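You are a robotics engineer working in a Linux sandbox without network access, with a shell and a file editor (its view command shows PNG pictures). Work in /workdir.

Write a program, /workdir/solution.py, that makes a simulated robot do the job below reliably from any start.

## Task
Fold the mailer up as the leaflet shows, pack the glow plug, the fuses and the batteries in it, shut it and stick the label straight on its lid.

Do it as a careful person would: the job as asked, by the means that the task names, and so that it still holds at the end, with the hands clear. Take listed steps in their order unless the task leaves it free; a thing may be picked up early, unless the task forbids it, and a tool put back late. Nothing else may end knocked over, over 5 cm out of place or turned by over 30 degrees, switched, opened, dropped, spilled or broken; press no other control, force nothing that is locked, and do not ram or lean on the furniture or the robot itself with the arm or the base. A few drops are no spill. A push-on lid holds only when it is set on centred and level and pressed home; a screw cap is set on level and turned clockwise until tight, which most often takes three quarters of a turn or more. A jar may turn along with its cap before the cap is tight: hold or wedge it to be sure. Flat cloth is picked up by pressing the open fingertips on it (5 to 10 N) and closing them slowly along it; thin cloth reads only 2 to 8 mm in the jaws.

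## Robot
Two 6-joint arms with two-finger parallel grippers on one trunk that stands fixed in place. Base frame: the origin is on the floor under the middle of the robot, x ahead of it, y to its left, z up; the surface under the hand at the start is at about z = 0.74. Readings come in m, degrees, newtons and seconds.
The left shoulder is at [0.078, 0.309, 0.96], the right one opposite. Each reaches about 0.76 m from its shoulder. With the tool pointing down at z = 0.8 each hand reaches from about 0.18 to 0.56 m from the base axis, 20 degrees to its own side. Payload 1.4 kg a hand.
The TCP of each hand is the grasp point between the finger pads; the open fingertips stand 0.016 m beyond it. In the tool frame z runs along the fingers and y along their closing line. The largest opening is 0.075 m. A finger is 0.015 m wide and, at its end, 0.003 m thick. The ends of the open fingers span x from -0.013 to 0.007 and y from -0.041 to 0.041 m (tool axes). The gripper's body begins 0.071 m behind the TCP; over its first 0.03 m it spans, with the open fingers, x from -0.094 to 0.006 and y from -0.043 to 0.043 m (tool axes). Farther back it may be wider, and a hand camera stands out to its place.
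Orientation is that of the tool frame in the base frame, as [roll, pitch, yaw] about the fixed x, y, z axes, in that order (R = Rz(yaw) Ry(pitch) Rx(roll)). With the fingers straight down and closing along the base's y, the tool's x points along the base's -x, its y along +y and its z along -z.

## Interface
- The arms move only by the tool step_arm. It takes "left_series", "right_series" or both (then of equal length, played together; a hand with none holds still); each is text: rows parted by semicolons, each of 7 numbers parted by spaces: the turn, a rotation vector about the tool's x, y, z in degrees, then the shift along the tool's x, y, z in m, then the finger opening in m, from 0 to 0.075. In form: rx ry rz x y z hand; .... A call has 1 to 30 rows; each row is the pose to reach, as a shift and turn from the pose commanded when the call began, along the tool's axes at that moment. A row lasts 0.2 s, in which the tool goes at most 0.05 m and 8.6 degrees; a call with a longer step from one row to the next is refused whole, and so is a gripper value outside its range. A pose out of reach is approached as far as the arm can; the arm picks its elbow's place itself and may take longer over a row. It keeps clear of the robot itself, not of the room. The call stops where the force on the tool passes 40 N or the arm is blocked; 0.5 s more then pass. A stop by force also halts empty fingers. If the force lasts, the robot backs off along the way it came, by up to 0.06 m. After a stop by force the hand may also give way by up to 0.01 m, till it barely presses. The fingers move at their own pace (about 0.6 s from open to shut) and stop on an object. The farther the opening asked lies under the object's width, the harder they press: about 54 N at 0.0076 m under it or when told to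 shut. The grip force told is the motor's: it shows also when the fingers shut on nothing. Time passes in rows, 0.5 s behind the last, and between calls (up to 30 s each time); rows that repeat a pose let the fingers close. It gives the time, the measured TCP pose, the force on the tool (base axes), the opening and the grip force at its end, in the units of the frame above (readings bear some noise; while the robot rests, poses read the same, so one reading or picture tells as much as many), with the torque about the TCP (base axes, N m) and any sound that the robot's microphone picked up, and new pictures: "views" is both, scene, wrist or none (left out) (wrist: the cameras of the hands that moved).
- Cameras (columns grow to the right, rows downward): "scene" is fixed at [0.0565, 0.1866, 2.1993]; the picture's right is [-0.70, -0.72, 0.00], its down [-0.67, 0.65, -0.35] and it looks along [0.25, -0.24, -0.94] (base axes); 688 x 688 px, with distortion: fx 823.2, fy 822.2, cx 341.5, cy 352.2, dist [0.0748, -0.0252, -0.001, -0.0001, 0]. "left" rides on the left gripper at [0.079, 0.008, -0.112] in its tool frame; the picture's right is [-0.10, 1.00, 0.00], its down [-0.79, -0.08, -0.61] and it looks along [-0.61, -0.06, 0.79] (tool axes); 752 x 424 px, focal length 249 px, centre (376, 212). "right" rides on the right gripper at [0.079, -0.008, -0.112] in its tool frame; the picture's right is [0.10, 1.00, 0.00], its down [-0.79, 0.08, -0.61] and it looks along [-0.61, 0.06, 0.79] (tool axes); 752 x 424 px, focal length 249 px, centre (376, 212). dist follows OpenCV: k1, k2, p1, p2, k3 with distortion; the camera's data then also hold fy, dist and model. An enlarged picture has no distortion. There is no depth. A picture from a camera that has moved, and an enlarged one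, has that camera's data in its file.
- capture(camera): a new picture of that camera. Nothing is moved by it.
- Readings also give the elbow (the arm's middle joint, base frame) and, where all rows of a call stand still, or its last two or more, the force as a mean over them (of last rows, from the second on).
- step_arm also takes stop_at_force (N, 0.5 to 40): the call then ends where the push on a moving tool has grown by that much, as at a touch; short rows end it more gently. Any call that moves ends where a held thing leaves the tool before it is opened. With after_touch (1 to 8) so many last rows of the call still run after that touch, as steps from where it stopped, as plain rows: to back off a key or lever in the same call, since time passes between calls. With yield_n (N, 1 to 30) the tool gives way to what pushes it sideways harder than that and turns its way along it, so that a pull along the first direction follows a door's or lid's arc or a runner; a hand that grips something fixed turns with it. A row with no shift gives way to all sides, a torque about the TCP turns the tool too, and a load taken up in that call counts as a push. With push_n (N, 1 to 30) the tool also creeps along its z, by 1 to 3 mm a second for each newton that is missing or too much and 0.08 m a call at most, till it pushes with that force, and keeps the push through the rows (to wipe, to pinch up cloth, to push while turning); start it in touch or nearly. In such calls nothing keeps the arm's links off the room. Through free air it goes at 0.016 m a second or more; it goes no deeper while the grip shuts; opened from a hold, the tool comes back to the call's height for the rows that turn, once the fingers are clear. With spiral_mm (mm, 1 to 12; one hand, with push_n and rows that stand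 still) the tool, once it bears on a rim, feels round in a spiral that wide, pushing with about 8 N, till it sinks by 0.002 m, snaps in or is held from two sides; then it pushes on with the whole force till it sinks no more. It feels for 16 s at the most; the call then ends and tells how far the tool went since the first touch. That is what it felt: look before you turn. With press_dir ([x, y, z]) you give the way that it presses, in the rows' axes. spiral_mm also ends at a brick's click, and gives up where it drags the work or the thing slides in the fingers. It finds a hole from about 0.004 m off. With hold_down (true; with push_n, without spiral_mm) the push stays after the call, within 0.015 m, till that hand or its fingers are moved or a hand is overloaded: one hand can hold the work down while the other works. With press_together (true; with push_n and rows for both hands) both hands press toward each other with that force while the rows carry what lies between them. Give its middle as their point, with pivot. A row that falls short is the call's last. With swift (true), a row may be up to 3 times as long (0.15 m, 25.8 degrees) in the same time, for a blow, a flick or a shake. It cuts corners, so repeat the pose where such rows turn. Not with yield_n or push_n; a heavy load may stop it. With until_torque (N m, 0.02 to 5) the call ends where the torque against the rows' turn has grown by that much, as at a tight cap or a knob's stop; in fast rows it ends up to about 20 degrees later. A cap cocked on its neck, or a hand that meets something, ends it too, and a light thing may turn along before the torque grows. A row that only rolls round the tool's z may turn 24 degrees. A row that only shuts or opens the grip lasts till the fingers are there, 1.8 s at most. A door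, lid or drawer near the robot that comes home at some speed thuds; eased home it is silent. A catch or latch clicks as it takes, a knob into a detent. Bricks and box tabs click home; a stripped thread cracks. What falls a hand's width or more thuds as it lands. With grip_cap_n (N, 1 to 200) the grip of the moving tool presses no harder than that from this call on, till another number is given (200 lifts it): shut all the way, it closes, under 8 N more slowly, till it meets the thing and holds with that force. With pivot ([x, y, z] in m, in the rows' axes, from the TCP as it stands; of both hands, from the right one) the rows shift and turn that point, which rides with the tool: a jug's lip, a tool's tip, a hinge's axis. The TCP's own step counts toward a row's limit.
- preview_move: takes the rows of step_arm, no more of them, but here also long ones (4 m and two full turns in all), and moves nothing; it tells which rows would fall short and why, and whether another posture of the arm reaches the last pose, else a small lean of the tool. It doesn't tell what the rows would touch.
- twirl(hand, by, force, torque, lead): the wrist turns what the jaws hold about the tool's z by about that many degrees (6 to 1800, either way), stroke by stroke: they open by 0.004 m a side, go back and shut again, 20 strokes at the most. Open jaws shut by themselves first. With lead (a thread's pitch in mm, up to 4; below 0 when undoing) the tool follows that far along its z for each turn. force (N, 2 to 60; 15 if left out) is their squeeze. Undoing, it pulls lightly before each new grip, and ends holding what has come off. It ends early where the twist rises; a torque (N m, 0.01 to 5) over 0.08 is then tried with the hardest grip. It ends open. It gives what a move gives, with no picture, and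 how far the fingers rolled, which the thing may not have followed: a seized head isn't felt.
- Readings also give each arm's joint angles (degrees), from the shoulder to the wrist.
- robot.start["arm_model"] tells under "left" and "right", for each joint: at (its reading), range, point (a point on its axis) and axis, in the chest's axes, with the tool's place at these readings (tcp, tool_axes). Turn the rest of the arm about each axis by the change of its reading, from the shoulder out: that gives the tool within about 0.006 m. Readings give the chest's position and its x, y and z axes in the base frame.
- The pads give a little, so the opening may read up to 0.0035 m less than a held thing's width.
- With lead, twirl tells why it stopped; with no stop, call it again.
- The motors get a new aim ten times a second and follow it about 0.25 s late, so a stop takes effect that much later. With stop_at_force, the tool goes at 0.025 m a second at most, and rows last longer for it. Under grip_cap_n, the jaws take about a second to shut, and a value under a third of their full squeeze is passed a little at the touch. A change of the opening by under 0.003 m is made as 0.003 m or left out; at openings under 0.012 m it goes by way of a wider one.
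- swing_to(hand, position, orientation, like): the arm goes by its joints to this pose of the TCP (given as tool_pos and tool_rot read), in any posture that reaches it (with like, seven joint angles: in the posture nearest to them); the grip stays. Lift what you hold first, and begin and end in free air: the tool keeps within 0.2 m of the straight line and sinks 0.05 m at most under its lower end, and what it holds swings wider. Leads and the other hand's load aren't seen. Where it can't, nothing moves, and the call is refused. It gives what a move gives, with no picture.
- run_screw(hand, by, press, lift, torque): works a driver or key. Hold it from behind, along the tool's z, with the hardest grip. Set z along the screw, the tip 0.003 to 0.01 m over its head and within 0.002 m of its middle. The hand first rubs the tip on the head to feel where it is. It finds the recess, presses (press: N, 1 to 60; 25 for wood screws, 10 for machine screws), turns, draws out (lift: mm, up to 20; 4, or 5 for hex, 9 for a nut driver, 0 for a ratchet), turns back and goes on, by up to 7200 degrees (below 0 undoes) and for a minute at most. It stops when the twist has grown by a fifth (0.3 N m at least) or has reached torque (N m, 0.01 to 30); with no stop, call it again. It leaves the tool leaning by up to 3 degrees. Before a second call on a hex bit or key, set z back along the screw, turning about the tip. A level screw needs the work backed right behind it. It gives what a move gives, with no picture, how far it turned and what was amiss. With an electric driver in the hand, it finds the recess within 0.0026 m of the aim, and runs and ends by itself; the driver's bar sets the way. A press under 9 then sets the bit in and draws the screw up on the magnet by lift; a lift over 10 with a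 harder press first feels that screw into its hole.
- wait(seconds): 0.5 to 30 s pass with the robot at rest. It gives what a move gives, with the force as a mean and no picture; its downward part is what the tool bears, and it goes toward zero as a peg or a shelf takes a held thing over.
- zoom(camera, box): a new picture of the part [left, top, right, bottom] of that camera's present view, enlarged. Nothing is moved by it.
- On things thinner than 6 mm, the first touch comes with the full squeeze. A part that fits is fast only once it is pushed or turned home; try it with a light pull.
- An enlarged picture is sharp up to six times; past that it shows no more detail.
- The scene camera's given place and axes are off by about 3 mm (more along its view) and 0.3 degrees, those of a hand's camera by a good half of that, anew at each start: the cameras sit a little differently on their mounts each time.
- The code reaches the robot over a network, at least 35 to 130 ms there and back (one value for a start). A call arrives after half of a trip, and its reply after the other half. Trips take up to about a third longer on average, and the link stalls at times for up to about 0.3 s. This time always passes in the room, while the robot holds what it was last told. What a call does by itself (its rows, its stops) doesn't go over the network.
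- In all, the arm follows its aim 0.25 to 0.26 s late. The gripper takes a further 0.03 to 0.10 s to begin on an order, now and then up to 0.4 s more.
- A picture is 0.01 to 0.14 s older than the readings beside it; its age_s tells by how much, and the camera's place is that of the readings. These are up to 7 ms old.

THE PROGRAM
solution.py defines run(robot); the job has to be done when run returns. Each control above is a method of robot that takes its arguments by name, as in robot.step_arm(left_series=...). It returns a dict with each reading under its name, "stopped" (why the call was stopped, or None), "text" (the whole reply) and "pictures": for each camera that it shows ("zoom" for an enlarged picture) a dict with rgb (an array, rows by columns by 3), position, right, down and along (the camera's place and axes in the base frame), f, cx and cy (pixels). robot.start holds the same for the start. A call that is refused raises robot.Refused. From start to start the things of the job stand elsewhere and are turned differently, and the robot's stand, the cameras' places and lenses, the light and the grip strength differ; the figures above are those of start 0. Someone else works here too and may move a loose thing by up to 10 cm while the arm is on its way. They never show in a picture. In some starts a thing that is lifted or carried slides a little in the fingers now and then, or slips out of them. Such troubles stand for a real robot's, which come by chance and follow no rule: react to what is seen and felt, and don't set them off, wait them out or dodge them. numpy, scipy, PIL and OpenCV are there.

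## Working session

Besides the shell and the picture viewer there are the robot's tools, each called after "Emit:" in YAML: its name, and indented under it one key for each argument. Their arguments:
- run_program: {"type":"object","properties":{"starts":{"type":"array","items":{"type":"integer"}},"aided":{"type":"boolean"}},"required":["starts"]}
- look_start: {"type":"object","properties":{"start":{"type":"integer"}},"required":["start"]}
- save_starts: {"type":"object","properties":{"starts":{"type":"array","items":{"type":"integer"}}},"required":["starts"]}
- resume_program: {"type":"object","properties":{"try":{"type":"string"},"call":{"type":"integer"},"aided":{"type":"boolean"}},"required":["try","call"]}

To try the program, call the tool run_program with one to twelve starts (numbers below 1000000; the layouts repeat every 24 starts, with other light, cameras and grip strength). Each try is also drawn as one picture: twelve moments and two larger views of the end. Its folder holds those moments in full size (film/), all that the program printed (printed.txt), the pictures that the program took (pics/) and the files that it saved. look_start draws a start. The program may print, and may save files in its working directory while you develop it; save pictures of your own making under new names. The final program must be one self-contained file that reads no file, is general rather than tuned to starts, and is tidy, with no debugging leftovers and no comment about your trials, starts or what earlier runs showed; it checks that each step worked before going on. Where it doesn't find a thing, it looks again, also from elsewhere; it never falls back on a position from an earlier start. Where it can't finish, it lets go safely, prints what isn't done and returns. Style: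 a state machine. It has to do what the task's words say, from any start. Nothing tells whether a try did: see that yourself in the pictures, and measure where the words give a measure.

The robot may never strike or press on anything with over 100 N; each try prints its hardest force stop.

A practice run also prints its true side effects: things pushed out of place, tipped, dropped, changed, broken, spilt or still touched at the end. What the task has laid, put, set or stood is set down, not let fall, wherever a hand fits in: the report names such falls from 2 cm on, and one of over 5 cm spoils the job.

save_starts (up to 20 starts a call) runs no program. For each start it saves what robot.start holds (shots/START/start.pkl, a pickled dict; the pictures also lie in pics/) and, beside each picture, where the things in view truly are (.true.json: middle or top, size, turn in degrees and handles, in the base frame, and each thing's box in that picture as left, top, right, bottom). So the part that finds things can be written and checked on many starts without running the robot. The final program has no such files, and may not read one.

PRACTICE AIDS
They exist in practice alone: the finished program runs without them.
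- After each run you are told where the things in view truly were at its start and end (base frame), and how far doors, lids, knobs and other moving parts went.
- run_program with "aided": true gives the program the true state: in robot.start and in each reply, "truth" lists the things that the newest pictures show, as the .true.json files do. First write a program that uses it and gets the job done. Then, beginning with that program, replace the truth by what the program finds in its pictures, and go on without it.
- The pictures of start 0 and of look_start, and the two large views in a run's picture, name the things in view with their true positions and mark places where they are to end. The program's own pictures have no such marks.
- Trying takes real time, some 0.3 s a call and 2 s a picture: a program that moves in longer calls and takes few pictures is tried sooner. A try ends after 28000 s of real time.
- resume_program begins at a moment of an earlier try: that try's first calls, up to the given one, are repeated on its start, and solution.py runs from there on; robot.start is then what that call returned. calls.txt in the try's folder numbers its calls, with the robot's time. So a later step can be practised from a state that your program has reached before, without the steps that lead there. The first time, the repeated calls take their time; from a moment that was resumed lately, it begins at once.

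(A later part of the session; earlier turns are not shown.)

```bash
cd /workdir; cat src/20_model.py src/30_vision.py
```

```text
# ---------------------------------------------------------------- the mailer's shape

HALF = 1.4      # half the thickness of the card


def quarter(x, y, r, first):
    return [(x + r * cos(a), y + r * sin(a)) for a in first + np.linspace(0, 90, 5)]


def cut_pattern():
    """For each panel: its parent, a point on its crease, the way away from the crease, and its outline."""
    flap = [(-77.7, 224.3), (77.7, 224.3)] + quarter(55.7, 255, 22, 0) + quarter(-55.7, 255, 22, 90)
    ear = [(90, 60), (138.5, 60), (142.5, 64), (142.5, 97), (118, 111), (90, 113)]
    wing = [(82, 117), (95, 120.3), (105, 127.3), (115, 139), (131.5, 163.5), (131.5, 201), (82, 218)]
    inner = [(158, -54), (214.7, -51), (214.7, 51), (158, 54)]
    panels = {'base': (None, (0, 0), (0, 1), rectangle(-93.2, 93.2, -56.6, 56.6)),
              'front': ('base', (0, -56.6), (0, -1), rectangle(-90, 90, -114.8, -56.6)),
              'back': ('base', (0, 56.6), (0, 1), rectangle(-90, 90, 56.6, 114.8)),
              'lid': ('back', (0, 114.8), (0, 1), rectangle(-82, 82, 114.8, 224.3)),
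              'flap': ('lid', (0, 224.3), (0, 1), flap)}
    for s, side in ((1, 'right '), (-1, 'left ')):
        def mirrored(outline, t=1):
            return (np.array(outline) * (s, t))[::s * t]
        panels[side + 'front ear'] = ('front', (s * 90, 0), (s, 0), mirrored(ear, -1))
        panels[side + 'back ear'] = ('back', (s * 90, 0), (s, 0), mirrored(ear))
        panels[side + 'outer'] = ('base', (s * 93.2, 0), (s, 0), mirrored(rectangle(93.2, 151.2, -58.2, 58.2)))
        panels[side + 'top'] = (side + 'outer', (s * 151.2, 0), (s, 0), mirrored(rectangle(151.2, 158, -55, 55)))
        panels[side + 'inner'] = (side + 'top', (s * 158, 0), (s, 0), mirrored(inner))
        panels[side + 'wing'] = ('lid', (s * 82, 0), (s, 0), mirrored(wing))
    return ({n: p[0] for n, p in panels.items()}, {n: np.r_[p[1], 0.0] for n, p in panels.items()},
            {n: np.r_[p[2], 0.0] for n, p in panels.items()}, {n: np.array(p[3], float) for n, p in panels.items()})


PARENT, CREASE, AWAY, OUTLINE = cut_pattern()
PANELS = list(PARENT)
SLOTS = [rectangle(x - 2.2, x + 2.2, y - 12, y + 12) for x in (-86.2, 86.2) for y in (-30, 30)]


def panel_frames(angles):
    """Where each panel's flat coordinates lie in the mailer's frame at these crease angles."""
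    frames = {'base': pose(UP * HALF)}
    for name in PANELS[1:]:
        away = AWAY[name]
        R = turn(np.array([away[1], -away[0], 0]) * angles[name])
        frames[name] = frames[PARENT[name]] @ pose(CREASE[name] - R @ CREASE[name], R)
    return frames


def edge_samples(spacing=4):
    """Points along all cut edges and creases: panel number, place, tangent, outward normal, is a crease."""
    samples = []
    loops = [(name, OUTLINE[name], 1) for name in PANELS] + [('base', slot, -1) for slot in SLOTS]
    for name, outline, sign in loops:
        joined = [other for other in PANELS if PARENT[other] == name or PARENT[name] == other]
        for a, b in zip(outline, np.roll(outline, -1, 0)):
            along = unit(b - a)
            out = sign * np.array([along[1], -along[0]])
            n = max(1, int(np.linalg.norm(b - a) / spacing))
            for p in a + np.outer((np.arange(n) + 0.5) / n, b - a):
                notch = name == 'front' and abs(p[0]) < 12 and p[1] < -114
                tab = name.endswith('inner') and abs(p[0]) > 214 and 18 < abs(p[1]) < 42
                beyond = [other for other in joined if outside(OUTLINE[other], p + out / 2) < 0]
                if not notch and beyond in ([], [PARENT[name]]):
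                    samples.append([PANELS.index(name), *(p + out * 3 * tab), 0, *along, 0, *out, 0, len(beyond)])
    samples = np.array(samples)
    return samples[:, 0].astype(int), samples[:, 1:4], samples[:, 4:7], samples[:, 7:10], samples[:, 10] > 0


EDGE_PANEL, EDGE_POINT, EDGE_TANGENT, EDGE_OUT, EDGE_IS_CREASE = edge_samples()


def card_met(frames, eye, X, skip=None):
    """For rays from the eye through points X: how far along (1 at X) each first meets card, and which panel."""
    depth, which = np.full(len(X), np.inf), np.full(len(X), -1)
    for i, name in enumerate(PANELS):
        back = inv(frames[name])
        origin = apply(back, eye)
        rays = apply(back, X) - origin
        t = (np.sign(origin[2]) * HALF - origin[2]) / np.where(abs(rays[:, 2]) < 1e-9, 1e-9, rays[:, 2])
        spot = origin + t[:, None] * rays
        met = (t > 0) & (t < depth) & (outside(OUTLINE[name], spot) < 0)
        if name == 'base':
            met &= outside(SLOTS[-1], abs(spot)) > 0
        if skip is not None:
            met &= skip != i
        depth[met], which[met] = t[met], i
    return depth, which



def card_distance(angles, X):
    """How near points in the mailer's frame come to the card."""
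    nearest = np.inf
    for name, F in panel_frames(angles).items():
        Y = apply(inv(F), X)
        Y = Y[abs(Y[:, 2]) < 40]
        nearest = min(nearest, np.hypot(np.maximum(outside(OUTLINE[name], Y), 0), Y[:, 2]).min(initial=40))
    return nearest

# ---------------------------------------------------------------- pictures

class Picture:
    """One picture with its camera's data, and the colour measures that tell card from the rest."""

    def __init__(self, data, camera, arm):
        self.camera = camera
        self.rgb = np.asarray(data['rgb'])
        self.size = np.array(self.rgb.shape[1::-1])
        self.focal = np.array([data['f'], data.get('fy', data['f'])])
        self.centre = np.array([data['cx'], data['cy']]) - 0.5
        self.distortion = data.get('dist')
        self.pose = pose(np.array(data['position']) * 1000 - UP * TABLE_Z,
                         rigid([data['right'], data['down'], data['along']]))
        self.log = np.log(cv2.GaussianBlur(self.rgb.astype(np.float32), (0, 0), 0.8) + 10)
        self.light = self.log.mean(2)
        self.warmth = self.log[..., 0] - self.log[..., 2]
        counts, edges = np.histogram(self.warmth[self.light > 4.2], np.arange(-0.4, 0.4, 0.02))
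        self.card_warmth = edges[counts.argmax()] + 0.25
        self.dark = 3.8 if camera == 'scene' else np.median(self.light[300:380, 320:430]) + 0.35
        self.own_hand = np.zeros_like(self.light)       # where the hand that carries the camera hides the view
        for part in hand_parts(arm.width) if arm else ():
            corners = self.pixels(apply(arm.reading, part), self.pose).round().astype(np.int32)
            cv2.fillConvexPoly(self.own_hand, cv2.convexHull(corners), 1)
        self.own_hand = cv2.dilate(self.own_hand, np.ones((7, 7)))

    def pixels(self, X, C):
        """Where points appear to a camera whose pose, in the points' frame, is C."""
        Y = (X - C[:3, 3]) @ C[:3, :3]
        x = Y[..., :2] / np.maximum(Y[..., 2:], 1)
        if self.distortion is not None:
            k1, k2, p1, p2, k3 = self.distortion
            r, a, b = np.minimum((x * x).sum(-1, keepdims=True), 1), x[..., :1], x[..., 1:]
            x = x * (1 + k1 * r + k2 * r ** 2 + k3 * r ** 3) + np.concatenate(
                [2 * p1 * a * b + p2 * (r + 2 * a * a), p1 * (r + 2 * b * b) + 2 * p2 * a * b], -1)
        return x * self.focal + self.centre

    def is_card(self):
        green = (self.log[..., 0] - self.log[..., 1]) / np.maximum(self.warmth, 0.01)
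        return (self.warmth > self.card_warmth) & (self.warmth < self.card_warmth + 0.75) & (green < 0.6) & (self.light > 3.8)

    def shows(self, U, border=3):
        return ((U > border) & (U < self.size - 1 - border)).all(-1)

    @staticmethod
    def sample(layer, U):
        return map_coordinates(layer, [U[..., 1], U[..., 0]], order=1, mode='nearest')


def edge_places(angles, chosen, faces):
    """Edge samples in the mailer's frame, on the given faces of the card, and their panels' axes."""
    frames = panel_frames(angles)
    F = np.array([frames[name] for name in PANELS])[EDGE_PANEL[chosen]]
    local = EDGE_POINT[chosen] + np.outer(faces, UP * HALF)
    return np.einsum('nij,nj->ni', F[:, :3, :3], local) + F[:, :3, 3], F[:, :3, :3]


def edges_in_view(picture, C, angles):
    """The edge samples a camera sees: number, face, pixel, outward normal, and whether no card lies behind."""
    eye, frames = C[:3, 3], panel_frames(angles)
    X, R = edge_places(angles, slice(None), np.zeros(len(EDGE_PANEL)))
    distance = np.linalg.norm(eye - X, axis=1)
    facing = ((eye - X) * R[:, :, 2]).sum(1) / distance
    faces = np.sign(facing)
    X = X + faces[:, None] * HALF * R[:, :, 2]
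    U = picture.pixels(X, C)
    along = picture.pixels(X + np.einsum('nij,nj->ni', R, EDGE_TANGENT), C) - U
    out = picture.pixels(X + np.einsum('nij,nj->ni', R, EDGE_OUT), C) - U
    length = np.linalg.norm(along, axis=1) + 1e-9
    N = np.c_[along[:, 1], -along[:, 0]] / length[:, None]
    N *= np.sign((N * out).sum(1))[:, None]
    folded = np.array([abs(angles.get(name, 0)) > 35 for name in PANELS])[EDGE_PANEL]
    seen = np.flatnonzero(((X - eye) @ C[:3, 2] > 25) & picture.shows(U) & (abs(facing) > 0.08)
                          & (length * distance > 0.25 * picture.focal[0]) & (folded | ~EDGE_IS_CREASE))
    seen = seen[(1 - card_met(frames, eye, X[seen], EDGE_PANEL[seen])[0]) * distance[seen] < 1.5]
    beyond = X[seen] + (N[seen] @ C[:3, :2].T) * (3.5 + distance[seen, None] / picture.focal[0])
    return seen, faces[seen], U[seen], N[seen], card_met(frames, eye, beyond)[1] < 0


def edge_candidates(picture, U, N, rim, reach):
    """Along each normal: where edges lie, how strong they are, and whether a hand hides the place."""
    s = np.arange(-reach - 1.5, reach + 1.6, 0.5)
    line = U[:, None] + s[None, :, None] * N[:, None]
    warmth, light = picture.sample(picture.warmth, line), picture.sample(picture.light, line)
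    card = (warmth > picture.card_warmth) & (light > 3.4)
    rim_step = (warmth[:, :-4] - warmth[:, 4:]) * card[:, :-4]
    inner_step = 2 * abs(light[:, :-4] - light[:, 4:]) * card[:, :-4]
    step = np.where(rim[:, None], rim_step, inner_step)
    before, middle, after = step[:, :-2], step[:, 1:-1], step[:, 2:]
    own_hand = picture.sample(picture.own_hand, line) > 0.5
    peak = (middle >= before) & (middle > after) & (middle > 0.12) & ~own_hand[:, 3:-3]
    place = s[3:-3] + 0.25 * (before - after) / np.minimum(before - 2 * middle + after, -1e-6)
    hidden = (own_hand | (light < picture.dark) & ~card)[:, abs(s) < 4].any(1)
    return np.where(peak, place, 0), peak * np.minimum(middle / 0.25, 1), hidden


class View:
    """A picture and the pose that its camera is thought to have in the mailer's frame."""

    def __init__(self, picture, C):
        self.picture, self.C = picture, C
        self.pivot = np.zeros(3) if picture.camera == 'scene' else C[:3, 3] + 150 * C[:3, 2]

    def nudged(self, x):
        R = turn(x[3:6])
        return pose(self.pivot + R @ (self.C[:3, 3] - self.pivot) + x[:3], R @ self.C[:3, :3])

    def nudge_to(self, C):
        D = C @ inv(self.C)
        return np.r_[apply(D, self.pivot) - self.pivot, turn_of(D[:3, :3])]


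class EdgeFit:
    """Fits the cameras' poses in the mailer's frame, and the loose creases' angles, to the edges in pictures."""

    def __init__(self, views, spread, angles, loose, nudges, reaches):
        self.views, self.first_angles, self.loose, self.n = views, angles, dict(loose), len(spread)
        self.x = np.r_[nudges, np.zeros(len(loose))]
        self.prior = np.diag(np.r_[np.zeros(self.n), [1 / loose[name] ** 2 for name in self.loose]])
        self.prior[:self.n, :self.n] = np.linalg.inv(spread)
        for reach in reaches:
            self.improve(reach)
        self.angles = self.angles_at(self.x[self.n:])
        self.merit = self.matched - self.missed - self.x @ self.prior @ self.x

    def angles_at(self, changes):
        return {**self.first_angles, **{name: self.first_angles[name] + c for name, c in zip(self.loose, changes)}}

    def evidence(self, number, reach):
        """For the edges in one view: their Jacobian, which are rims, and what the picture has near them."""
        view, columns = self.views[number], np.r_[6 * number:6 * number + 6, self.n:len(self.x)]
        x = self.x[columns]
        edges = edges_in_view(view.picture, view.nudged(x), self.angles_at(x[6:]))
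        seen, faces, U, N, rim = [part[edges[-1] | (reach <= 12)] for part in edges]

        def offsets(x):
            X = edge_places(self.angles_at(x[6:]), seen, faces)[0]
            return ((view.picture.pixels(X, view.nudged(x)) - U) * N).sum(1)

        J = np.zeros((len(seen), len(self.x)))
        J[:, columns] = slope(offsets, x)
        return (J, rim, *edge_candidates(view.picture, U, N, rim, reach), EDGE_PANEL[seen], U, np.full(len(U), number))

    def improve(self, reach):
        parts = zip(*[self.evidence(number, reach) for number in range(len(self.views))])
        J, rim, place, strength, hidden, panel, U, number = map(np.concatenate, parts)
        change, each = np.zeros(len(self.x)), np.arange(len(J))
        for scale in reach * np.array([0.7, 0.5, 0.4, 0.3, 0.3]):
            score = strength / (1 + ((place - (J @ change)[:, None]) / scale) ** 2) ** 2
            best = score.argmax(1)
            weight = score[each, best] * np.where(rim, 1, 0.5) / (4 * scale ** 2 + 1)
            H = J.T @ (J * weight[:, None]) + self.prior
            change = np.linalg.solve(H, J.T @ (weight * place[each, best]) - self.prior @ self.x)
        self.x = self.x + change
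        self.covariance = np.linalg.inv(H)
        good = (strength[each, best] > 0) & (abs(place[each, best] - J @ change) < 1.5)
        bad = ~good & ~hidden & rim
        self.matched, self.missed = int(good.sum()), int(bad.sum())
        self.astray = [name for n, name in enumerate(PANELS) if bad[panel == n].sum() > 10 + (good & rim)[panel == n].sum()]
        self.marks = U, good, rim, hidden, number


# ---------------------------------------------------------------- what is known

UNSURE = 10     # a crease's doubt from which on any angle is tried for it


def shapes(name):
    """The angles that are worth trying for a crease, for a side's three creases together, and for the lid with its flap."""
    side, _, part = name.partition(' ')
    if part == 'outer':
        return [{side + ' outer': outer, side + ' top': top, side + ' inner': inner} for outer, top, inner in
                ((0, 14, 0), (18, 16, 4), (35, 20, 8), (52, 22, 10), (52, 38, 40), (55, 48, 62), (72, 45, 50), (90, 50, 50), (90, 84, 96))]
    ajar = [{'lid': angle, 'flap': 58} for angle in range(20, 71, 10) if name == 'lid']
    return [] if part in ('top', 'inner') else [{name: angle} for angle in range(0, 111, 10)] + ajar


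class Tracker:
    """A Kalman filter on the arms' joint offsets, the cameras' mounts and the mailer's place; and its creases."""

    OFFSETS = {'left': slice(0, 6), 'right': slice(9, 15)}
    MOUNTS = {'left': slice(6, 9), 'right': slice(15, 18)}
    SCENE, PLACE = slice(18, 24), slice(24, 27)
    MEANS = {'left': slice(27, 33), 'right': slice(33, 39)}     # about these the offsets vary with the posture
    VARIATION = 0.9
    UNMODELLED = np.array([1.0, 1.0, 1.0, 0.25, 0.25, 0.25])
    SURPRISE = np.diag(([1.0] * 6 + [0] * 3) * 2 + [0] * 6 + [6, 6, 2] + [0] * 12) ** 2

    def __init__(self, rig):
        self.rig = rig
        self.x = np.zeros(39)
        self.P = np.diag(([0] * 6 + [1.2] * 3) * 2 + [3, 3, 5, 0.3, 0.3, 0.3, 100, 100, 30] + [1.2, 1.2, 1.5, 2, 2, 2] * 2) ** 2
        for name in HANDS:
            self.drift(name, 0)
        self.angles = {name: 0.0 for name in PANELS[1:]}
        self.doubt = {name: 0.0 for name in PANELS[1:]}
        self.fixed = set()      # the creases that are locked
        self.postures = {name: arm.angles for name, arm in rig.arms.items()}

    @property
    def M(self):
        return flat_pose(*self.x[self.PLACE])

    def place(self, x, y, yaw, shift=10, twist=3):
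        """The mailer is now about here."""
        self.x[self.PLACE] = x, y, yaw
        self.P[self.PLACE, :] = self.P[:, self.PLACE] = 0
        self.disturb(shift, twist)

    def follow(self, spot, place, twist):
        """A spot of the mailer has been taken to this place, and the mailer turned by this much."""
        yaw = self.x[self.PLACE][2] + twist
        self.place(*(place - turn(UP * yaw) @ spot)[:2], yaw)

    def disturb(self, shift, twist):
        self.P[self.PLACE, self.PLACE] += np.diag([shift, shift, twist]) ** 2

    def drift(self, name, kept):
        """An arm has moved: its offsets keep only this share of their difference from their means."""
        joints, F = self.OFFSETS[name], np.eye(len(self.x))
        F[joints, joints], F[joints, self.MEANS[name]] = np.eye(6) * kept, np.eye(6) * (1 - kept)
        self.x, self.P = F @ self.x, F @ self.P @ F.T
        self.P[joints, joints] += np.eye(6) * (1 - kept ** 2) * self.VARIATION ** 2

    def camera(self, picture, x=None):
        """The true pose of the camera that has just taken this picture."""
        x = self.x if x is None else x
        if picture.camera == 'scene':
            error = x[self.SCENE]
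            return picture.pose @ pose(error[:3], turn(error[3:]))
        arm = self.rig.arms[picture.camera]
        mount = inv(arm.forward(arm.angles)) @ picture.pose
        return arm.true_pose(x[self.OFFSETS[arm.name]]) @ mount @ pose(x[self.MOUNTS[arm.name]])

    def search(self, picture, middle, span, twist):
        """The place (x, y, yaw) within these bounds at which the mailer's shape covers the most card."""
        C = self.camera(picture)
        frames = panel_frames(self.angles)
        X, R = edge_places(self.angles, slice(None, None, 5), np.zeros(len(EDGE_PANEL[::5])))
        out = np.einsum('nij,nj->ni', R, EDGE_OUT[::5])
        bare = card_met(frames, apply(inv(self.M), C[:3, 3]), X + 12 * out)[1] < 0
        points = np.vstack([X - 12 * out, (X + 12 * out)[bare]])
        weights = np.r_[np.ones(len(X)), -np.ones(bare.sum())]
        card = np.where(picture.is_card(), 1, -0.4).astype(np.float32)

        def best(middle, span, twist, step):
            blur = 0.4 * step * picture.focal[0] / np.linalg.norm(C[:3, 3] - [*middle[:2], 0])
            layer = cv2.copyMakeBorder(cv2.GaussianBlur(card, (0, 0), blur), 1, 1, 1, 1, cv2.BORDER_CONSTANT, 0)
            steps = np.arange(-span, span + 1, step)
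            places = np.array([(middle[0] + x, middle[1] + y, 0) for x in steps for y in steps])
            found = []
            for yaw in middle[2] + np.arange(-twist, twist + 1, step / 2):
                U = picture.pixels(places[:, None] + points @ turn(UP * yaw).T, C)
                U = np.clip(U + 1.5, 0, picture.size + 1).astype(int)
                scores = layer[U[..., 1], U[..., 0]] @ weights
                found.append((scores.max(), *places[scores.argmax(), :2], yaw))
            return sorted(found, reverse=True)

        return max(best(rough[1:], 18, 9, 6)[0] for rough in best(middle, span, twist, 20)[:5])[1:]

    def expect(self, angles, doubt):
        """These creases have been bent, to about these angles."""
        for name in set(angles) - self.fixed:
            self.angles[name], self.doubt[name] = angles[name], max(doubt, self.doubt[name])

    def know(self, angles, doubt):
        """These creases are held at these angles; without any doubt, for good."""
        self.angles.update(angles)
        self.doubt.update(dict.fromkeys(angles, doubt))
        self.fixed.update(angles if doubt == 0 else ())

    def fit(self, pictures):
        """The best fit of the mailer to pictures, near where it is thought to be, and the filter's state after it."""
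        def relative(picture, x):
            return inv(flat_pose(*x[self.PLACE])) @ self.camera(picture, x)

        views = [View(picture, relative(picture, self.x)) for picture in pictures]
        J = slope(lambda x: np.concatenate([view.nudge_to(relative(view.picture, x)) for view in views]), self.x)
        loose = {name: max(doubt, 3) for name, doubt in self.doubt.items()
                 if name not in self.fixed and (doubt > 1.5 or abs(self.angles[name]) > 8)}
        guesses = []
        for P, reaches, odds in ((self.P, [12], 15), (self.P + self.SURPRISE, [30, 20, 12], 0), (self.P + self.SURPRISE, [12], 0)):
            spread = J @ P @ J.T + np.diag(np.tile(self.UNMODELLED, len(views)) ** 2)
            fit = EdgeFit(views, spread, self.angles, loose, np.zeros(len(J)), reaches + [8, 5, 3, 3])
            guesses.append((fit.merit + odds, fit, P, spread))
        _, fit, P, spread = max(guesses, key=lambda guess: guess[0])
        for name in PANELS[1:]:
            if loose.get(name, 0) >= UNSURE or name in set(fit.astray) - self.fixed and fit.matched > fit.missed:
                for shape in shapes(name):
                    if max(abs(angle - fit.angles[crease]) for crease, angle in shape.items()) > 5:
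                        loose.update({crease: max(6, loose.get(crease, 0)) for crease in shape})
                        other = EdgeFit(views, spread, {**fit.angles, **shape}, loose, fit.x[:fit.n], [8, 8, 5, 3, 3])
                        fit = other if other.merit > fit.merit + 8 and other.matched > fit.matched + 4 else fit
        gain = P @ J.T @ np.linalg.inv(spread)
        return fit, self.x + gain @ fit.x[:fit.n], P - gain @ (spread - fit.covariance[:fit.n, :fit.n]) @ gain.T

    def observe(self, *pictures):
        """Fits the mailer to pictures just taken, seeks it if it is not where it was, and tells whether it was found."""
        for name in [picture.camera for picture in pictures if picture.camera in HANDS]:
            now = self.rig.arms[name].angles
            moved, self.postures[name] = abs(now - self.postures[name]), now
            self.drift(name, 1 / np.hypot(1, 0.11 + 0.014 * moved + 0.009 * moved.max()))
        known = self.x.copy(), self.P.copy()
        fit, x, P = self.fit(pictures)
        for camera in ('scene',) + HANDS:
            if fit.missed > 0.25 * fit.matched:
                self.place(*self.search(self.rig.picture(camera), known[0][self.PLACE], 120, 90), 8, 3)
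                other = self.fit(pictures)
                fit, x, P = other if other[0].merit > fit.merit + 30 else (fit, x, P)
        self.last_fit = fit
        if fit.matched < 50 or fit.missed > 0.45 * fit.matched:
            self.x, self.P = known
            return False
        self.x, self.P = x, P
        self.angles.update(fit.angles)
        for (name, doubt), variance in zip(fit.loose.items(), fit.covariance.diagonal()[fit.n:]):
            self.doubt[name] = min(doubt, 3 * variance ** 0.5 + 0.2 * doubt)
        for name, arm in self.rig.arms.items():
            change = self.x[self.OFFSETS[name]] - arm.offset
            arm.offset, arm.aim = arm.offset + change, arm.aim + change
        return True
```

```bash
cd /workdir; cat src/35_things.py src/45_goods.py; cat dev/x9.py dev/x20.py
```

```text
# ---------------------------------------------------------------- the cartons and the label

class Thing:
    """A block of known size and colour that lies level. T is the pose of its middle, or None while it is not found."""

    def __init__(self, name, size, height, tint=None):
        self.name, self.size, self.height, self.tint = name, np.array(size, float), height, tint
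        self.corners = np.array([(x, y, z) for x in (-1, 1) for y in (-1, 1) for z in (-1, 1)]) * self.size / 2
        self.T = None

    def mask(self, picture):
        """The pixels that have its colour, and the white print among them."""
        table = (picture.light > 4.2) & (picture.warmth < picture.card_warmth)
        tint = picture.log[..., ::2] - picture.log[..., 1:2]
        tint = tint - np.median(tint[table], 0)
        share = tint @ unit(self.tint)
        share = share * (share > 0.9 * np.linalg.norm(tint, axis=2)) / np.linalg.norm(self.tint)
        core = cv2.morphologyEx((share > 0.45).astype(np.uint8), cv2.MORPH_OPEN, np.ones((2, 2), np.uint8))
        near = cv2.dilate(core, cv2.getStructuringElement(cv2.MORPH_ELLIPSE, (23, 23))) > 0
        bright = picture.light > np.median(picture.light[table]) + 0.28
        return (core > 0) | near & (bright | (share > 0.3) & (picture.light > np.median(picture.light[table]) - 0.1))

    def plausible(self, picture, C, T):
        return True

    def distance(self, X, T=None):
        """How far points lie from it, or would if it had this pose."""
        return np.linalg.norm(np.maximum(abs(apply(inv(self.T if T is None else T), X)) - self.size / 2, 0), axis=-1)

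    def outline(self, picture, C, T):
        U = picture.pixels(apply(T, self.corners), C)
        return U[cv2.convexHull(U.astype(np.float32), returnPoints=False).ravel()]

    def blobs(self, picture, C):
        """For each patch of about the right size: its place, its rim and the pixels to a millimetre there."""
        mask = cv2.morphologyEx(self.mask(picture).astype(np.uint8), cv2.MORPH_CLOSE, np.ones((7, 7), np.uint8))
        for rim in cv2.findContours(mask, cv2.RETR_EXTERNAL, cv2.CHAIN_APPROX_NONE)[0]:
            ray = C[:3, :3] @ np.r_[(rim[:, 0].mean(0) - picture.centre) / picture.focal, 1]
            depth = (self.height - C[2, 3]) / min(ray[2], -1e-3)
            if len(rim) > 20 and 0 < depth < 2500:
                T = pose(C[:3, 3] + depth * ray)
                if 0.3 < cv2.contourArea(rim) / cv2.contourArea(self.outline(picture, C, T).astype(np.float32)) < 2.5:
                    yield T[:3, 3], rim[:, 0].astype(float), picture.focal[0] / depth

    def sight(self, picture, C):
        """Its pose in a picture taken from the camera pose C, or None."""
        found = []
        for place, rim, scale in self.blobs(picture, C):
            tolerance = 1 + scale

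            def placed(x):
                return pose(place + x[:3], turn(UP * x[3]))

            def misses(x):
                return (outside(self.outline(picture, C, placed(x)), rim) + 0.5) / tolerance

            for yaw in range(0, 360, 60):
                x = np.array([0, 0, 0, yaw], float)
                for width in (8, 8, 4, 4, 2, 2, 1, 1, 1):
                    J, r = slope(misses, x), misses(x)
                    weighted = J.T / (1 + (r / width) ** 2) ** 2
                    x -= np.linalg.solve(weighted @ J + np.diag([0.01, 0.01, 0.3, 0.01]), weighted @ r + [0, 0, 0.3 * x[2], 0])
                T = placed(x)
                outline = self.outline(picture, C, T)
                marks = np.vstack([np.linspace(a, b, 2 + int(np.linalg.norm(b - a)))
                                   for a, b in zip(outline, np.roll(outline, -1, 0))])
                share = (cKDTree(rim).query(marks)[0] < tolerance + 0.5).mean()
                if share > 0.7 and abs(x[2]) < 0.06 * abs(C[2, 3] - self.height) + 5 and self.plausible(picture, C, T):
                    found.append((share, T))
        self.share = max([f[0] for f in found], default=0)
        return max(found, key=lambda entry: entry[0])[1] if found else None


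class Label(Thing):
    """The label. On its feeder, its y points from its free end into the feeder."""

    def __init__(self, height=75, on_feeder=True):
        super().__init__('label', (62, 84, 0.2), height)
        self.on_feeder = on_feeder

    def distance(self, X, T=None):
        """How far points lie from the feeder, with the label on it."""
        return np.linalg.norm(np.maximum(abs(apply(inv(self.T), X) - [0, 30, -37]) - [61, 72, 38], 0), axis=-1)

    def mask(self, picture):
        return picture.light > np.percentile(picture.light, 99.8) - 0.3

    def plausible(self, picture, C, T):
        """The dark feeder lies round its far end, and the lighter table beyond its free end."""
        if not self.on_feeder:
            return True
        spots = np.array([(x, y, 0) for x in (-42, -20, 0, 20, 42) for y in (10, 30, 55, 80) if y > 50 or abs(x) > 40])
        far, near = (picture.sample(picture.light, picture.pixels(apply(T, spots * way), C)) for way in (1, -1))
        dark, warmth = np.percentile(far, 75), picture.sample(picture.warmth, picture.pixels(apply(T, spots), C))
        return np.median(warmth) < picture.card_warmth and dark < np.percentile(picture.light, 99.8) - 0.9 and dark < np.percentile(near, 75) - 0.2


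class Carton(Thing):
    """One of the goods. It is set down at x in the mailer: along the front wall, or behind that and across."""

    def __init__(self, name, size, tint, x, in_front):
        super().__init__(name, size, size[2] / 2, tint)
        self.x, self.in_front, self.packed = x, in_front, False
        self.leans = (12, 25, 0) if in_front else (40, 30, 22)

    def rim(self):
        """Points round it, where it lies."""
        corners = apply(self.T, self.corners[[0, 2, 6, 4, 0]] * [1, 1, 0])
        return np.vstack([np.linspace(a, b, 8) for a, b in zip(corners, corners[1:])])

    def shows_inside(self, picture, C):
        """Tells whether a camera above the mailer, with this pose in the mailer's frame, sees it between the walls."""
        solid = cv2.morphologyEx(self.mask(picture).astype(np.uint8), cv2.MORPH_OPEN, np.ones((3, 3), np.uint8))
        rays = np.c_[(np.argwhere(solid)[:, ::-1] - picture.centre) / picture.focal, np.ones(solid.sum())] @ C[:3, :3].T
        depth = (2 * self.height - C[2, 3]) / np.minimum(rays[:, 2], -1e-3)
        inside = outside(OUTLINE['base'], C[:3, 3] + depth[:, None] * rays) < -4
        return ((depth[inside] / picture.focal[0]) ** 2).sum() > 0.16 * self.size[0] * self.size[1]

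    def berths(self):
        """The hand's poses in which it can be set down, leaning away from the lid."""
        if self.in_front:
            return [pose([self.x, y, 0], attitude(180, (180, 12), (-90, roll))) for y, roll in ((-5, 13), (1, 18), (7, 23))]
        return [pose([self.x, y, 0], attitude(-90, (-90, lean))) for y, lean in ((16, 41), (12, 40), (8, 38))]


def goods():
    return [Carton('glow plug', (100, 22, 19), (-0.72, -0.47), 0, True),
            Carton('fuses', (60, 40, 16), (1.08, -0.04), -28, False),
            Carton('batteries', (50, 36, 16), (-0.5, 0.58), 29, False)]


# ---------------------------------------------------------------- handling the cartons and the label

GENTLE = 12     # the grip on a carton
OVERVIEW = pose([0, -25, 95], attitude(180, (180, 12), (-90, 16)))
LABEL_POINTS = np.array([(x, 0, z) for x in (-35, 0, 35) for z in (35, 65)])      # on the label in the fingers
PLACES_TO_SEARCH = [(470, 300), (290, 230), (290, 470), (480, 500), (660, 380), (620, 140)]      # on a hand's own side


def peeling(style):
    """The hand's poses and openings, in the label's frame, stage by stage.

    It looks at the label twice, gets one finger under its free end, lifts that, shuts on it and peels it off.
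    """
    def lower_finger_at(tip, opening):
        return pose(tip + across * opening / 2, R), opening

    camera, lean, tilt = style
    R = attitude(camera, (0, lean), (-90, tilt))
    down, across = np.array([0, sin(tilt), -cos(tilt)]), np.array([0, cos(tilt), sin(tilt)])
    grasp, under = np.array([0, -28, 1]), [0, -42, 0] + 17 * down
    return [[(pose(grasp + UP * up - R[:, 2] * back, R), 54)] for back, up in ((40, 42), (28, 9))] + [
        [lower_finger_at(under - 11 * across, 54)],
        [lower_finger_at(under, 54)] + [lower_finger_at(grasp, opening) for opening in (54, 44, 34, 24, 14)],
        [(pose(grasp + v, R), 0) for v in ([0, 0, 0], [0, 0, 15], [0, -8, 35], [0, -30, 62], [0, -42, 100])]]


def laying(style):
    """The poses that lay the label on the lid, far end first. It bends askew over fingertips that lean."""
    camera, lean, _ = style
    return [flat_pose(0, 0, lean * abs(lean) / 400)
            @ pose([0, 44 - 67 * cos(slope), LID + 1 + 67 * sin(slope)], attitude(camera, (0, lean), (-90, tilt)))
            for slope, tilt in ((49, 45), (35, 48), (20, 50), (4, 52))]


def on_label(x, y):
    return standing(attitude(180, (180, 50)), x, y, LID)


BESIDE_LABEL = standing(leaning(25, 30, 1), 70, 0, LID)


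class Packer(Worker):
    """Handles the cartons, with the left hand, and the label, with the right one. Their poses are in the base frame."""

    def __init__(self, robot):
        super().__init__(robot)
        self.load = None        # the carton in the left hand, and the pose in which it was taken

    def spot(self, thing, picture):
        """Notes where a picture just taken shows a thing, and tells whether it does."""
        C = self.mailer.camera(picture)
        T = thing.sight(picture, C)
        LOG('  spot', thing.name, picture.camera, None if T is None else (T[:3, 3], round(bearing(T[:3, 0]))))
        if T is None or not (180 < T[0, 3] < 850 and abs(T[1, 3]) < 680) or picture.camera != 'scene' and gap(C, T)[0] > 600:
            return False
        thing.T = T @ flat_pose(0, 0, 180) if thing is not self.label and thing.T is not None and T[:3, 0] @ thing.T[:3, 0] < 0 else T
        return True

    def viewpoint(self, arm, place):
        """A free pose from which a hand's camera has this place in the middle of its view, or None."""
        home = bearing(arm.points[0] - place)
        for lean, camera in product((0, 15, 30, 45), (0, 50, -50)):
            R = attitude(home + camera, (home, lean))
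            T = pose(place - R[:, 2] * 180, R)
            if arm.posture(T) is not None and self.clearance(arm, [T]) > 25:
                return T
        return None

    def find(self, *things):
        """Seeks things from where the cameras are, then over where they were last seen, then all over the table."""
        for camera in ('scene',) + HANDS if things else ():
            picture = self.rig.picture(camera)
            things = [thing for thing in things if not self.spot(thing, picture)]
            if not things:
                return
        for thing in things:
            arm = self.right if thing is self.label else self.left
            places = [] if thing.T is None else [thing.T[:3, 3]]
            for place in places + [np.array([x, y * arm.side, thing.height]) for x, y in PLACES_TO_SEARCH]:
                if (T := self.viewpoint(arm, place)) is not None:
                    self.go((arm, T), height=120)
                    if any(self.spot(thing, self.rig.picture(camera)) for camera in (arm.name, 'scene')):
                        break
            else:
                raise Trouble('the %s cannot be found' % thing.name)

    def close_in(self, arm, thing, T, opening, height=100):
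        """Takes a hand to a pose near a thing and looks at it from there. Tells whether it lies where it was thought to."""
        before = thing.T
        self.go((arm, T), height=height)
        self.rig.play(Path(arm).grip(opening).dwell(3 if opening else 1))
        if not self.spot(thing, self.rig.picture(arm.name)):
            self.rig.play(self.up(arm, height))
            self.find(thing)
            return False
        return gap(before, thing.T)[0] < 35 and gap(before, thing.T)[1] < 15

    def dragging(self, carton, way):
        """The poses in which shut fingers can drag a carton along a way, or None."""
        arm = self.left
        home = bearing(arm.points[0] - way[0][:3, 3])
        for lean in (15, 0, 30, 42, 54):
            for camera in (0, 50, -50, 95, -95):
                R = attitude(home + camera, (home, lean))
                poses = [standing(R, *T[:2, 3], carton.size[2]) for T in way]
                keys = [raised(poses[0], 80), *poses[::3], poses[-1], raised(poses[-1], 80)]
                if (all(arm.posture(T) is not None and shelf_distance(arm.body(T)) > 30 for T in keys)
                        and self.clearance(arm, keys, UPPER_POINTS, carton) > 14):
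                    return poses
        return None

    def drag(self, carton, poses):
        """Slides a carton over the table with a fingertip that passes these poses."""
        arm, before = self.left, carton.T
        if not self.close_in(arm, carton, raised(poses[0], 75), 0):
            return
        poses = [shifted(T, (carton.T - before)[:3, 3] * [1, 1, 0]) for T in poses]
        self.land((arm, poses))
        start = arm.true_pose()
        self.haul((arm, poses), down=DRAG)
        carton.T = shifted(carton.T, (arm.true_pose() - start)[:3, 3] * [1, 1, 0])
        LOG('dragged', carton.T[:3, 3], arm.true_pose()[2, 3])
        self.lift_off(arm)
        if not self.spot(carton, self.rig.picture(arm.name)):
            self.find(carton)

    def carton_grasp(self, carton, T):
        """The best grasp, in its own frame, on a carton that has this pose; or None if there is none."""
        arm, found = self.left, []
        fingers = np.vstack([finger_points(carton.size[1] + 22)[::3], HAND_POINTS])
        for lean in carton.leans:
            for camera in (0, 180):
                G = standing(attitude(camera, (camera, lean)), 0, 0, 4 - carton.height)
                poses = [shifted(T @ G, UP * z) for z in (0, 40, 90)]
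                if all(arm.posture(step) is not None for step in poses):
                    found.append((min(self.clearance(arm, poses, fingers, carton), 14), -len(found), G))
        return max(found)[2] if found and max(found)[0] > 6 else None

    def pick(self, carton, G):
        arm, width = self.left, carton.size[1]
        if not self.close_in(arm, carton, shifted(carton.T @ G, UP * 70), width + 24):
            return
        T = carton.T @ G
        for z in (22, 0):
            self.rig.play(Path(arm).to(shifted(T, UP * z), rows=3))
            self.rig.settle(arm, shifted(T, UP * z), 2)
        self.rig.play(Path(arm).grip(0).dwell(6), grip_cap_n=GENTLE)
        LOG('gripped', carton.name, arm.width, apply(inv(carton.T), arm.true_pose()[:3, 3]))
        if abs(arm.width - width + 1) > 5:
            raise Trouble('the %s was missed' % carton.name)
        arm.shape = np.vstack([HAND_POINTS, apply(inv(G), carton.corners)])
        self.load, carton.T = (carton, T), None

    def unload(self, T):
        """Lowers the carton in the hand the last of the way to a pose, and opens the fingers."""
        arm, (carton, _) = self.left, self.load
        self.rig.play(Path(arm).to(T, step=8).by(NO_FORCE, force=-UP * 1.5).dwell(), loaded=True)
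        REP('set', arm)
        self.rig.play(Path(arm).to(arm.true_pose()).grip(carton.size[1] + 7).dwell(2))
        self.load, arm.shape = None, HAND_POINTS

    def put_back(self):
        """Sets the carton in the hand down where it was taken, or where there is room near there."""
        arm = self.left
        places = [shifted(self.load[1], [x, y, 0]) for y in (0, 60, 120) for x in (0, -60, 60) if y + self.load[1][1, 3] < 530]
        places = [T for T in places if all(arm.posture(shifted(T, UP * z)) is not None for z in (0, 40))]
        T = max(places or [self.load[1]], key=lambda T: min(20, self.clearance(arm, [T, shifted(T, UP * 40)])))
        self.go((arm, shifted(T, UP * 40)), loaded=True)
        self.unload(T)
        self.rig.play(self.up(arm, 90))

    def set_in(self):
        """Sets the carton in the hand down at its place in the mailer."""
        arm, (carton, _) = self.left, self.load
        upper = np.vstack([finger_points(carton.size[1] + 6)[400:], UPPER_POINTS])

        def over(T, z):
            return shifted(T, [0, -max(0, z - 26) / 3, z])

        berths = [shifted(T, UP * (CARD + 1 - (arm.shape @ T[2, :3]).min())) for T in carton.berths()]
        T = max(berths, key=lambda T: min(7, self.clearance(arm, [self.at(over(T, z)) for z in range(0, 81, 10)], upper)))
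        self.approach(90, (arm, over(T, 80)), loaded=True)
        for z in (62, 26):
            self.rig.play(Path(arm).to(self.at(over(T, z)), step=12), loaded=True)
            self.rig.settle(arm, self.at(over(T, z)), 2.5, 2)
        self.unload(self.at(T))
        self.rig.play(Path(arm).to(self.at(over(T, 26)), step=13).to(self.at(over(T, 85))))

    def inspect(self):
        """Looks into the mailer, notes which cartons are in it, and tells the pose of the front one if it shows well."""
        self.approach(0, (self.left, OVERVIEW))
        picture = self.rig.picture('left')
        C = inv(self.mailer.M) @ self.mailer.camera(picture)
        for carton in self.cartons:
            carton.packed = carton.shows_inside(picture, C)
        T = self.cartons[0].sight(picture, pose(-UP * CARD) @ C)
        LOG('inside', [carton.packed for carton in self.cartons], None if T is None else (T[:3, 3], bearing(T[:3, 0])))
        return T

    def nudge(self, T):
        """Pushes the carton that has this pose in the mailer towards the front wall."""
        arm, x, y = self.left, np.clip(T[0, 3], -15, 15), min(T[1, 3] + 21, 22)
        behind = standing(attitude(180, (180, 12), (-90, np.interp(y, [0, 18], [20, 28]))), x, y, CARD + 4)
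        pushed = standing(attitude(180, (180, 12), (-90, 13)), x, -15, CARD + 4)
        self.rig.play(Path(arm).to(self.at(shifted(behind, [0, -14, 70]))).to(self.at(shifted(behind, UP * 28)), step=14))
        self.rig.settle(arm, self.at(shifted(behind, UP * 28)), 2)
        self.rig.play(Path(arm).to(self.at(behind), step=8).dwell().to(self.at(pushed), step=6))
        self.rig.settle(arm, self.at(pushed), 3, 2)
        REP('pushed', arm)
        self.rig.play(Path(arm).by(self.way([0, 7, 0])).by(UP * 25).to(self.at(OVERVIEW)))

    def peel(self, style):
        """Takes the label by its free end and peels it off the feeder. Tells whether it has come off."""
        def through(stage, step):
            path = Path(arm)
            for T, opening in stage:
                path.grip(opening).to(label.T @ T, step=step)
            return path

        arm, label = self.right, self.label
        far, near, astride, taking, lifting = peeling(style)
        if not self.close_in(arm, label, label.T @ far[0][0], far[0][1], 150):
            return False
        self.rig.play(through(near, 12))
        self.spot(label, self.rig.picture(arm.name))
        self.rig.play(through(astride, 12))
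        self.rig.settle(arm, label.T @ astride[0][0], 2)
        LOG(dev_snap('astride'))
        self.rig.play(through(taking, 5), grip_cap_n=200)
        LOG(dev_snap('taken'))
        self.rig.play(through(lifting[:1], 4).dwell(3))
        LOG(dev_snap('shut'))
        self.rig.play(through(lifting[1:], 8))
        LOG('peeled', arm.width, dev_snap('peeled'))
        picture = self.rig.picture(arm.name)
        if Label(on_feeder=False).sight(picture, self.mailer.camera(picture)) is not None:
            return False
        arm.shape = np.vstack([HAND_POINTS, LABEL_POINTS])
        return True

    def lay(self, style):
        """Lays the label in the fingers on the lid, and lets it go while the other hand holds it down."""
        arm, holder, poses = self.right, self.left, laying(style)
        self.rig.play(self.up(arm, 160))
        self.approach(0, (arm, shifted(poses[0], UP * 45)), (holder, shifted(on_label(-100, 45), UP * 60)))
        self.rig.play(Path(arm).to(self.at(shifted(poses[0], UP * 8)), rows=3))
        self.rig.settle(arm, self.at(shifted(poses[0], UP * 8)))
        for T in poses:
            self.rig.play(Path(arm).to(self.at(T), step=6))
        REP('laid', arm)
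        self.rig.play(Path(holder).to(self.at(shifted(on_label(-8, 36), UP * 25))))
        self.hold(holder, on_label(-8, 36), 6)
        across = arm.true_pose()[:3, 1]
        path = Path(arm).grip(16).by(8 * across * np.sign(across[2]), rows=2).dwell(2)
        self.rig.play(path.by(self.way([0, -30, 0]), step=6).by(self.way([30, -20, 40])))
        arm.shape = HAND_POINTS

    def smooth(self):
        """Strokes the label down from end to end, while the other hand holds the mailer."""
        arm, holder = self.left, self.right
        self.rig.play(self.up(arm, 85))
        self.approach(85, (arm, on_label(3, 35)), (holder, BESIDE_LABEL))
        self.hold(holder, BESIDE_LABEL, 16)
        self.hold(arm, on_label(3, 35), 7)
        self.rig.play(Path(arm).to(self.at(on_label(3, -36)), self.way([0, -0.5, -7]), step=10).dwell())
        REP('wiped', arm)
        self.withdraw(120, arm, holder)

    def label_on_lid(self):
        """The label's pose in the mailer's frame as the cameras show it on the lid, or None."""
        for camera in HANDS + ('scene',):
            picture = self.rig.picture(camera)
            T = Label(LID, on_feeder=False).sight(picture, inv(self.mailer.M) @ self.mailer.camera(picture))
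            LOG('  on lid', camera, None if T is None else (T[:3, 3], bearing(T[:3, 0])))
            if T is not None and np.linalg.norm(T[:2, 3]) < 90:
                return T
        return None
_step=Job.step
def step(self,state):
    n=DEV.n;t=time.time();A=dict(self.angles);new=_step(self,state)
    if DEV.n>n or getattr(DEV,'dry',0) and state!='take_stock' and time.time()-t>1:
        DEV.states=getattr(DEV,'states',0)+1;M=self.mailer.M;T=true_angles()
        LOG('--',state,*(['>',new] if new!='take_stock' else []),'|',*['%s=%.0f%s'%(short(k),v,'(%.0f)'%T[k] if k in T else '') for k,v in self.angles.items() if abs(v-A[k])>3 or abs(v-T.get(k,v))>6],'@%.0f,%.0f,%.0f'%(M[0,3],M[1,3],bearing(M[:3,0])),*([true_place()] if T else []),'c%d'%(DEV.n+DEV.snap))
        if not getattr(DEV,'dry',0):
            if DEV.snap: SNAP(230)
            SAVE('%s%d'%(new,DEV.n))
    return 'done' if new in DEV.stop else new
Job.step=step;DEV.stop=();DEV.snap=True
def experiment(robot):
    w,name=begin(robot,Job)
    if name: Job.survey=lambda self:name.rstrip('0123456789').replace('done','take_stock')
    w.run()
_step=Job.step
def step(self,state):
    n=DEV.n;t=time.time();A=dict(self.angles);new=_step(self,state)
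    if DEV.n>n or getattr(DEV,'dry',0) and state!='take_stock' and time.time()-t>1:
        DEV.states=getattr(DEV,'states',0)+1;M=self.mailer.M;T=true_angles()
        LOG('--',state,*(['>',new] if new!='take_stock' else []),'|',*['%s=%.0f%s'%(short(k),v,'(%.0f)'%T[k] if k in T else '') for k,v in self.angles.items() if abs(v-A[k])>3 or abs(v-T.get(k,v))>6],'@%.0f,%.0f,%.0f'%(M[0,3],M[1,3],bearing(M[:3,0])),*([true_place()] if T else []),'c%d'%(DEV.n+DEV.snap))
        if not getattr(DEV,'dry',0):
            if DEV.snap: SNAP(230)
            SAVE('%s%d'%(new,DEV.n))
    return 'done' if new in DEV.stop else new
Job.step=step;DEV.stop=();DEV.snap=True
def experiment(robot):
    w,name=begin(robot,Job)
    if name: Job.survey=lambda self:name.rstrip('0123456789').replace('done','take_stock')
    w.run()
_astride=Worker.astride
def astride(self,*a):
    p=_astride(self,*a)
    if getattr(DEV,"tracing",0): DEV.trace=(0,1)
    return p
Worker.astride=astride
_shut=Job.shut_lid
def shut_lid(self):
    _shut(self);return 'done'
Job.shut_lid=shut_lid
```

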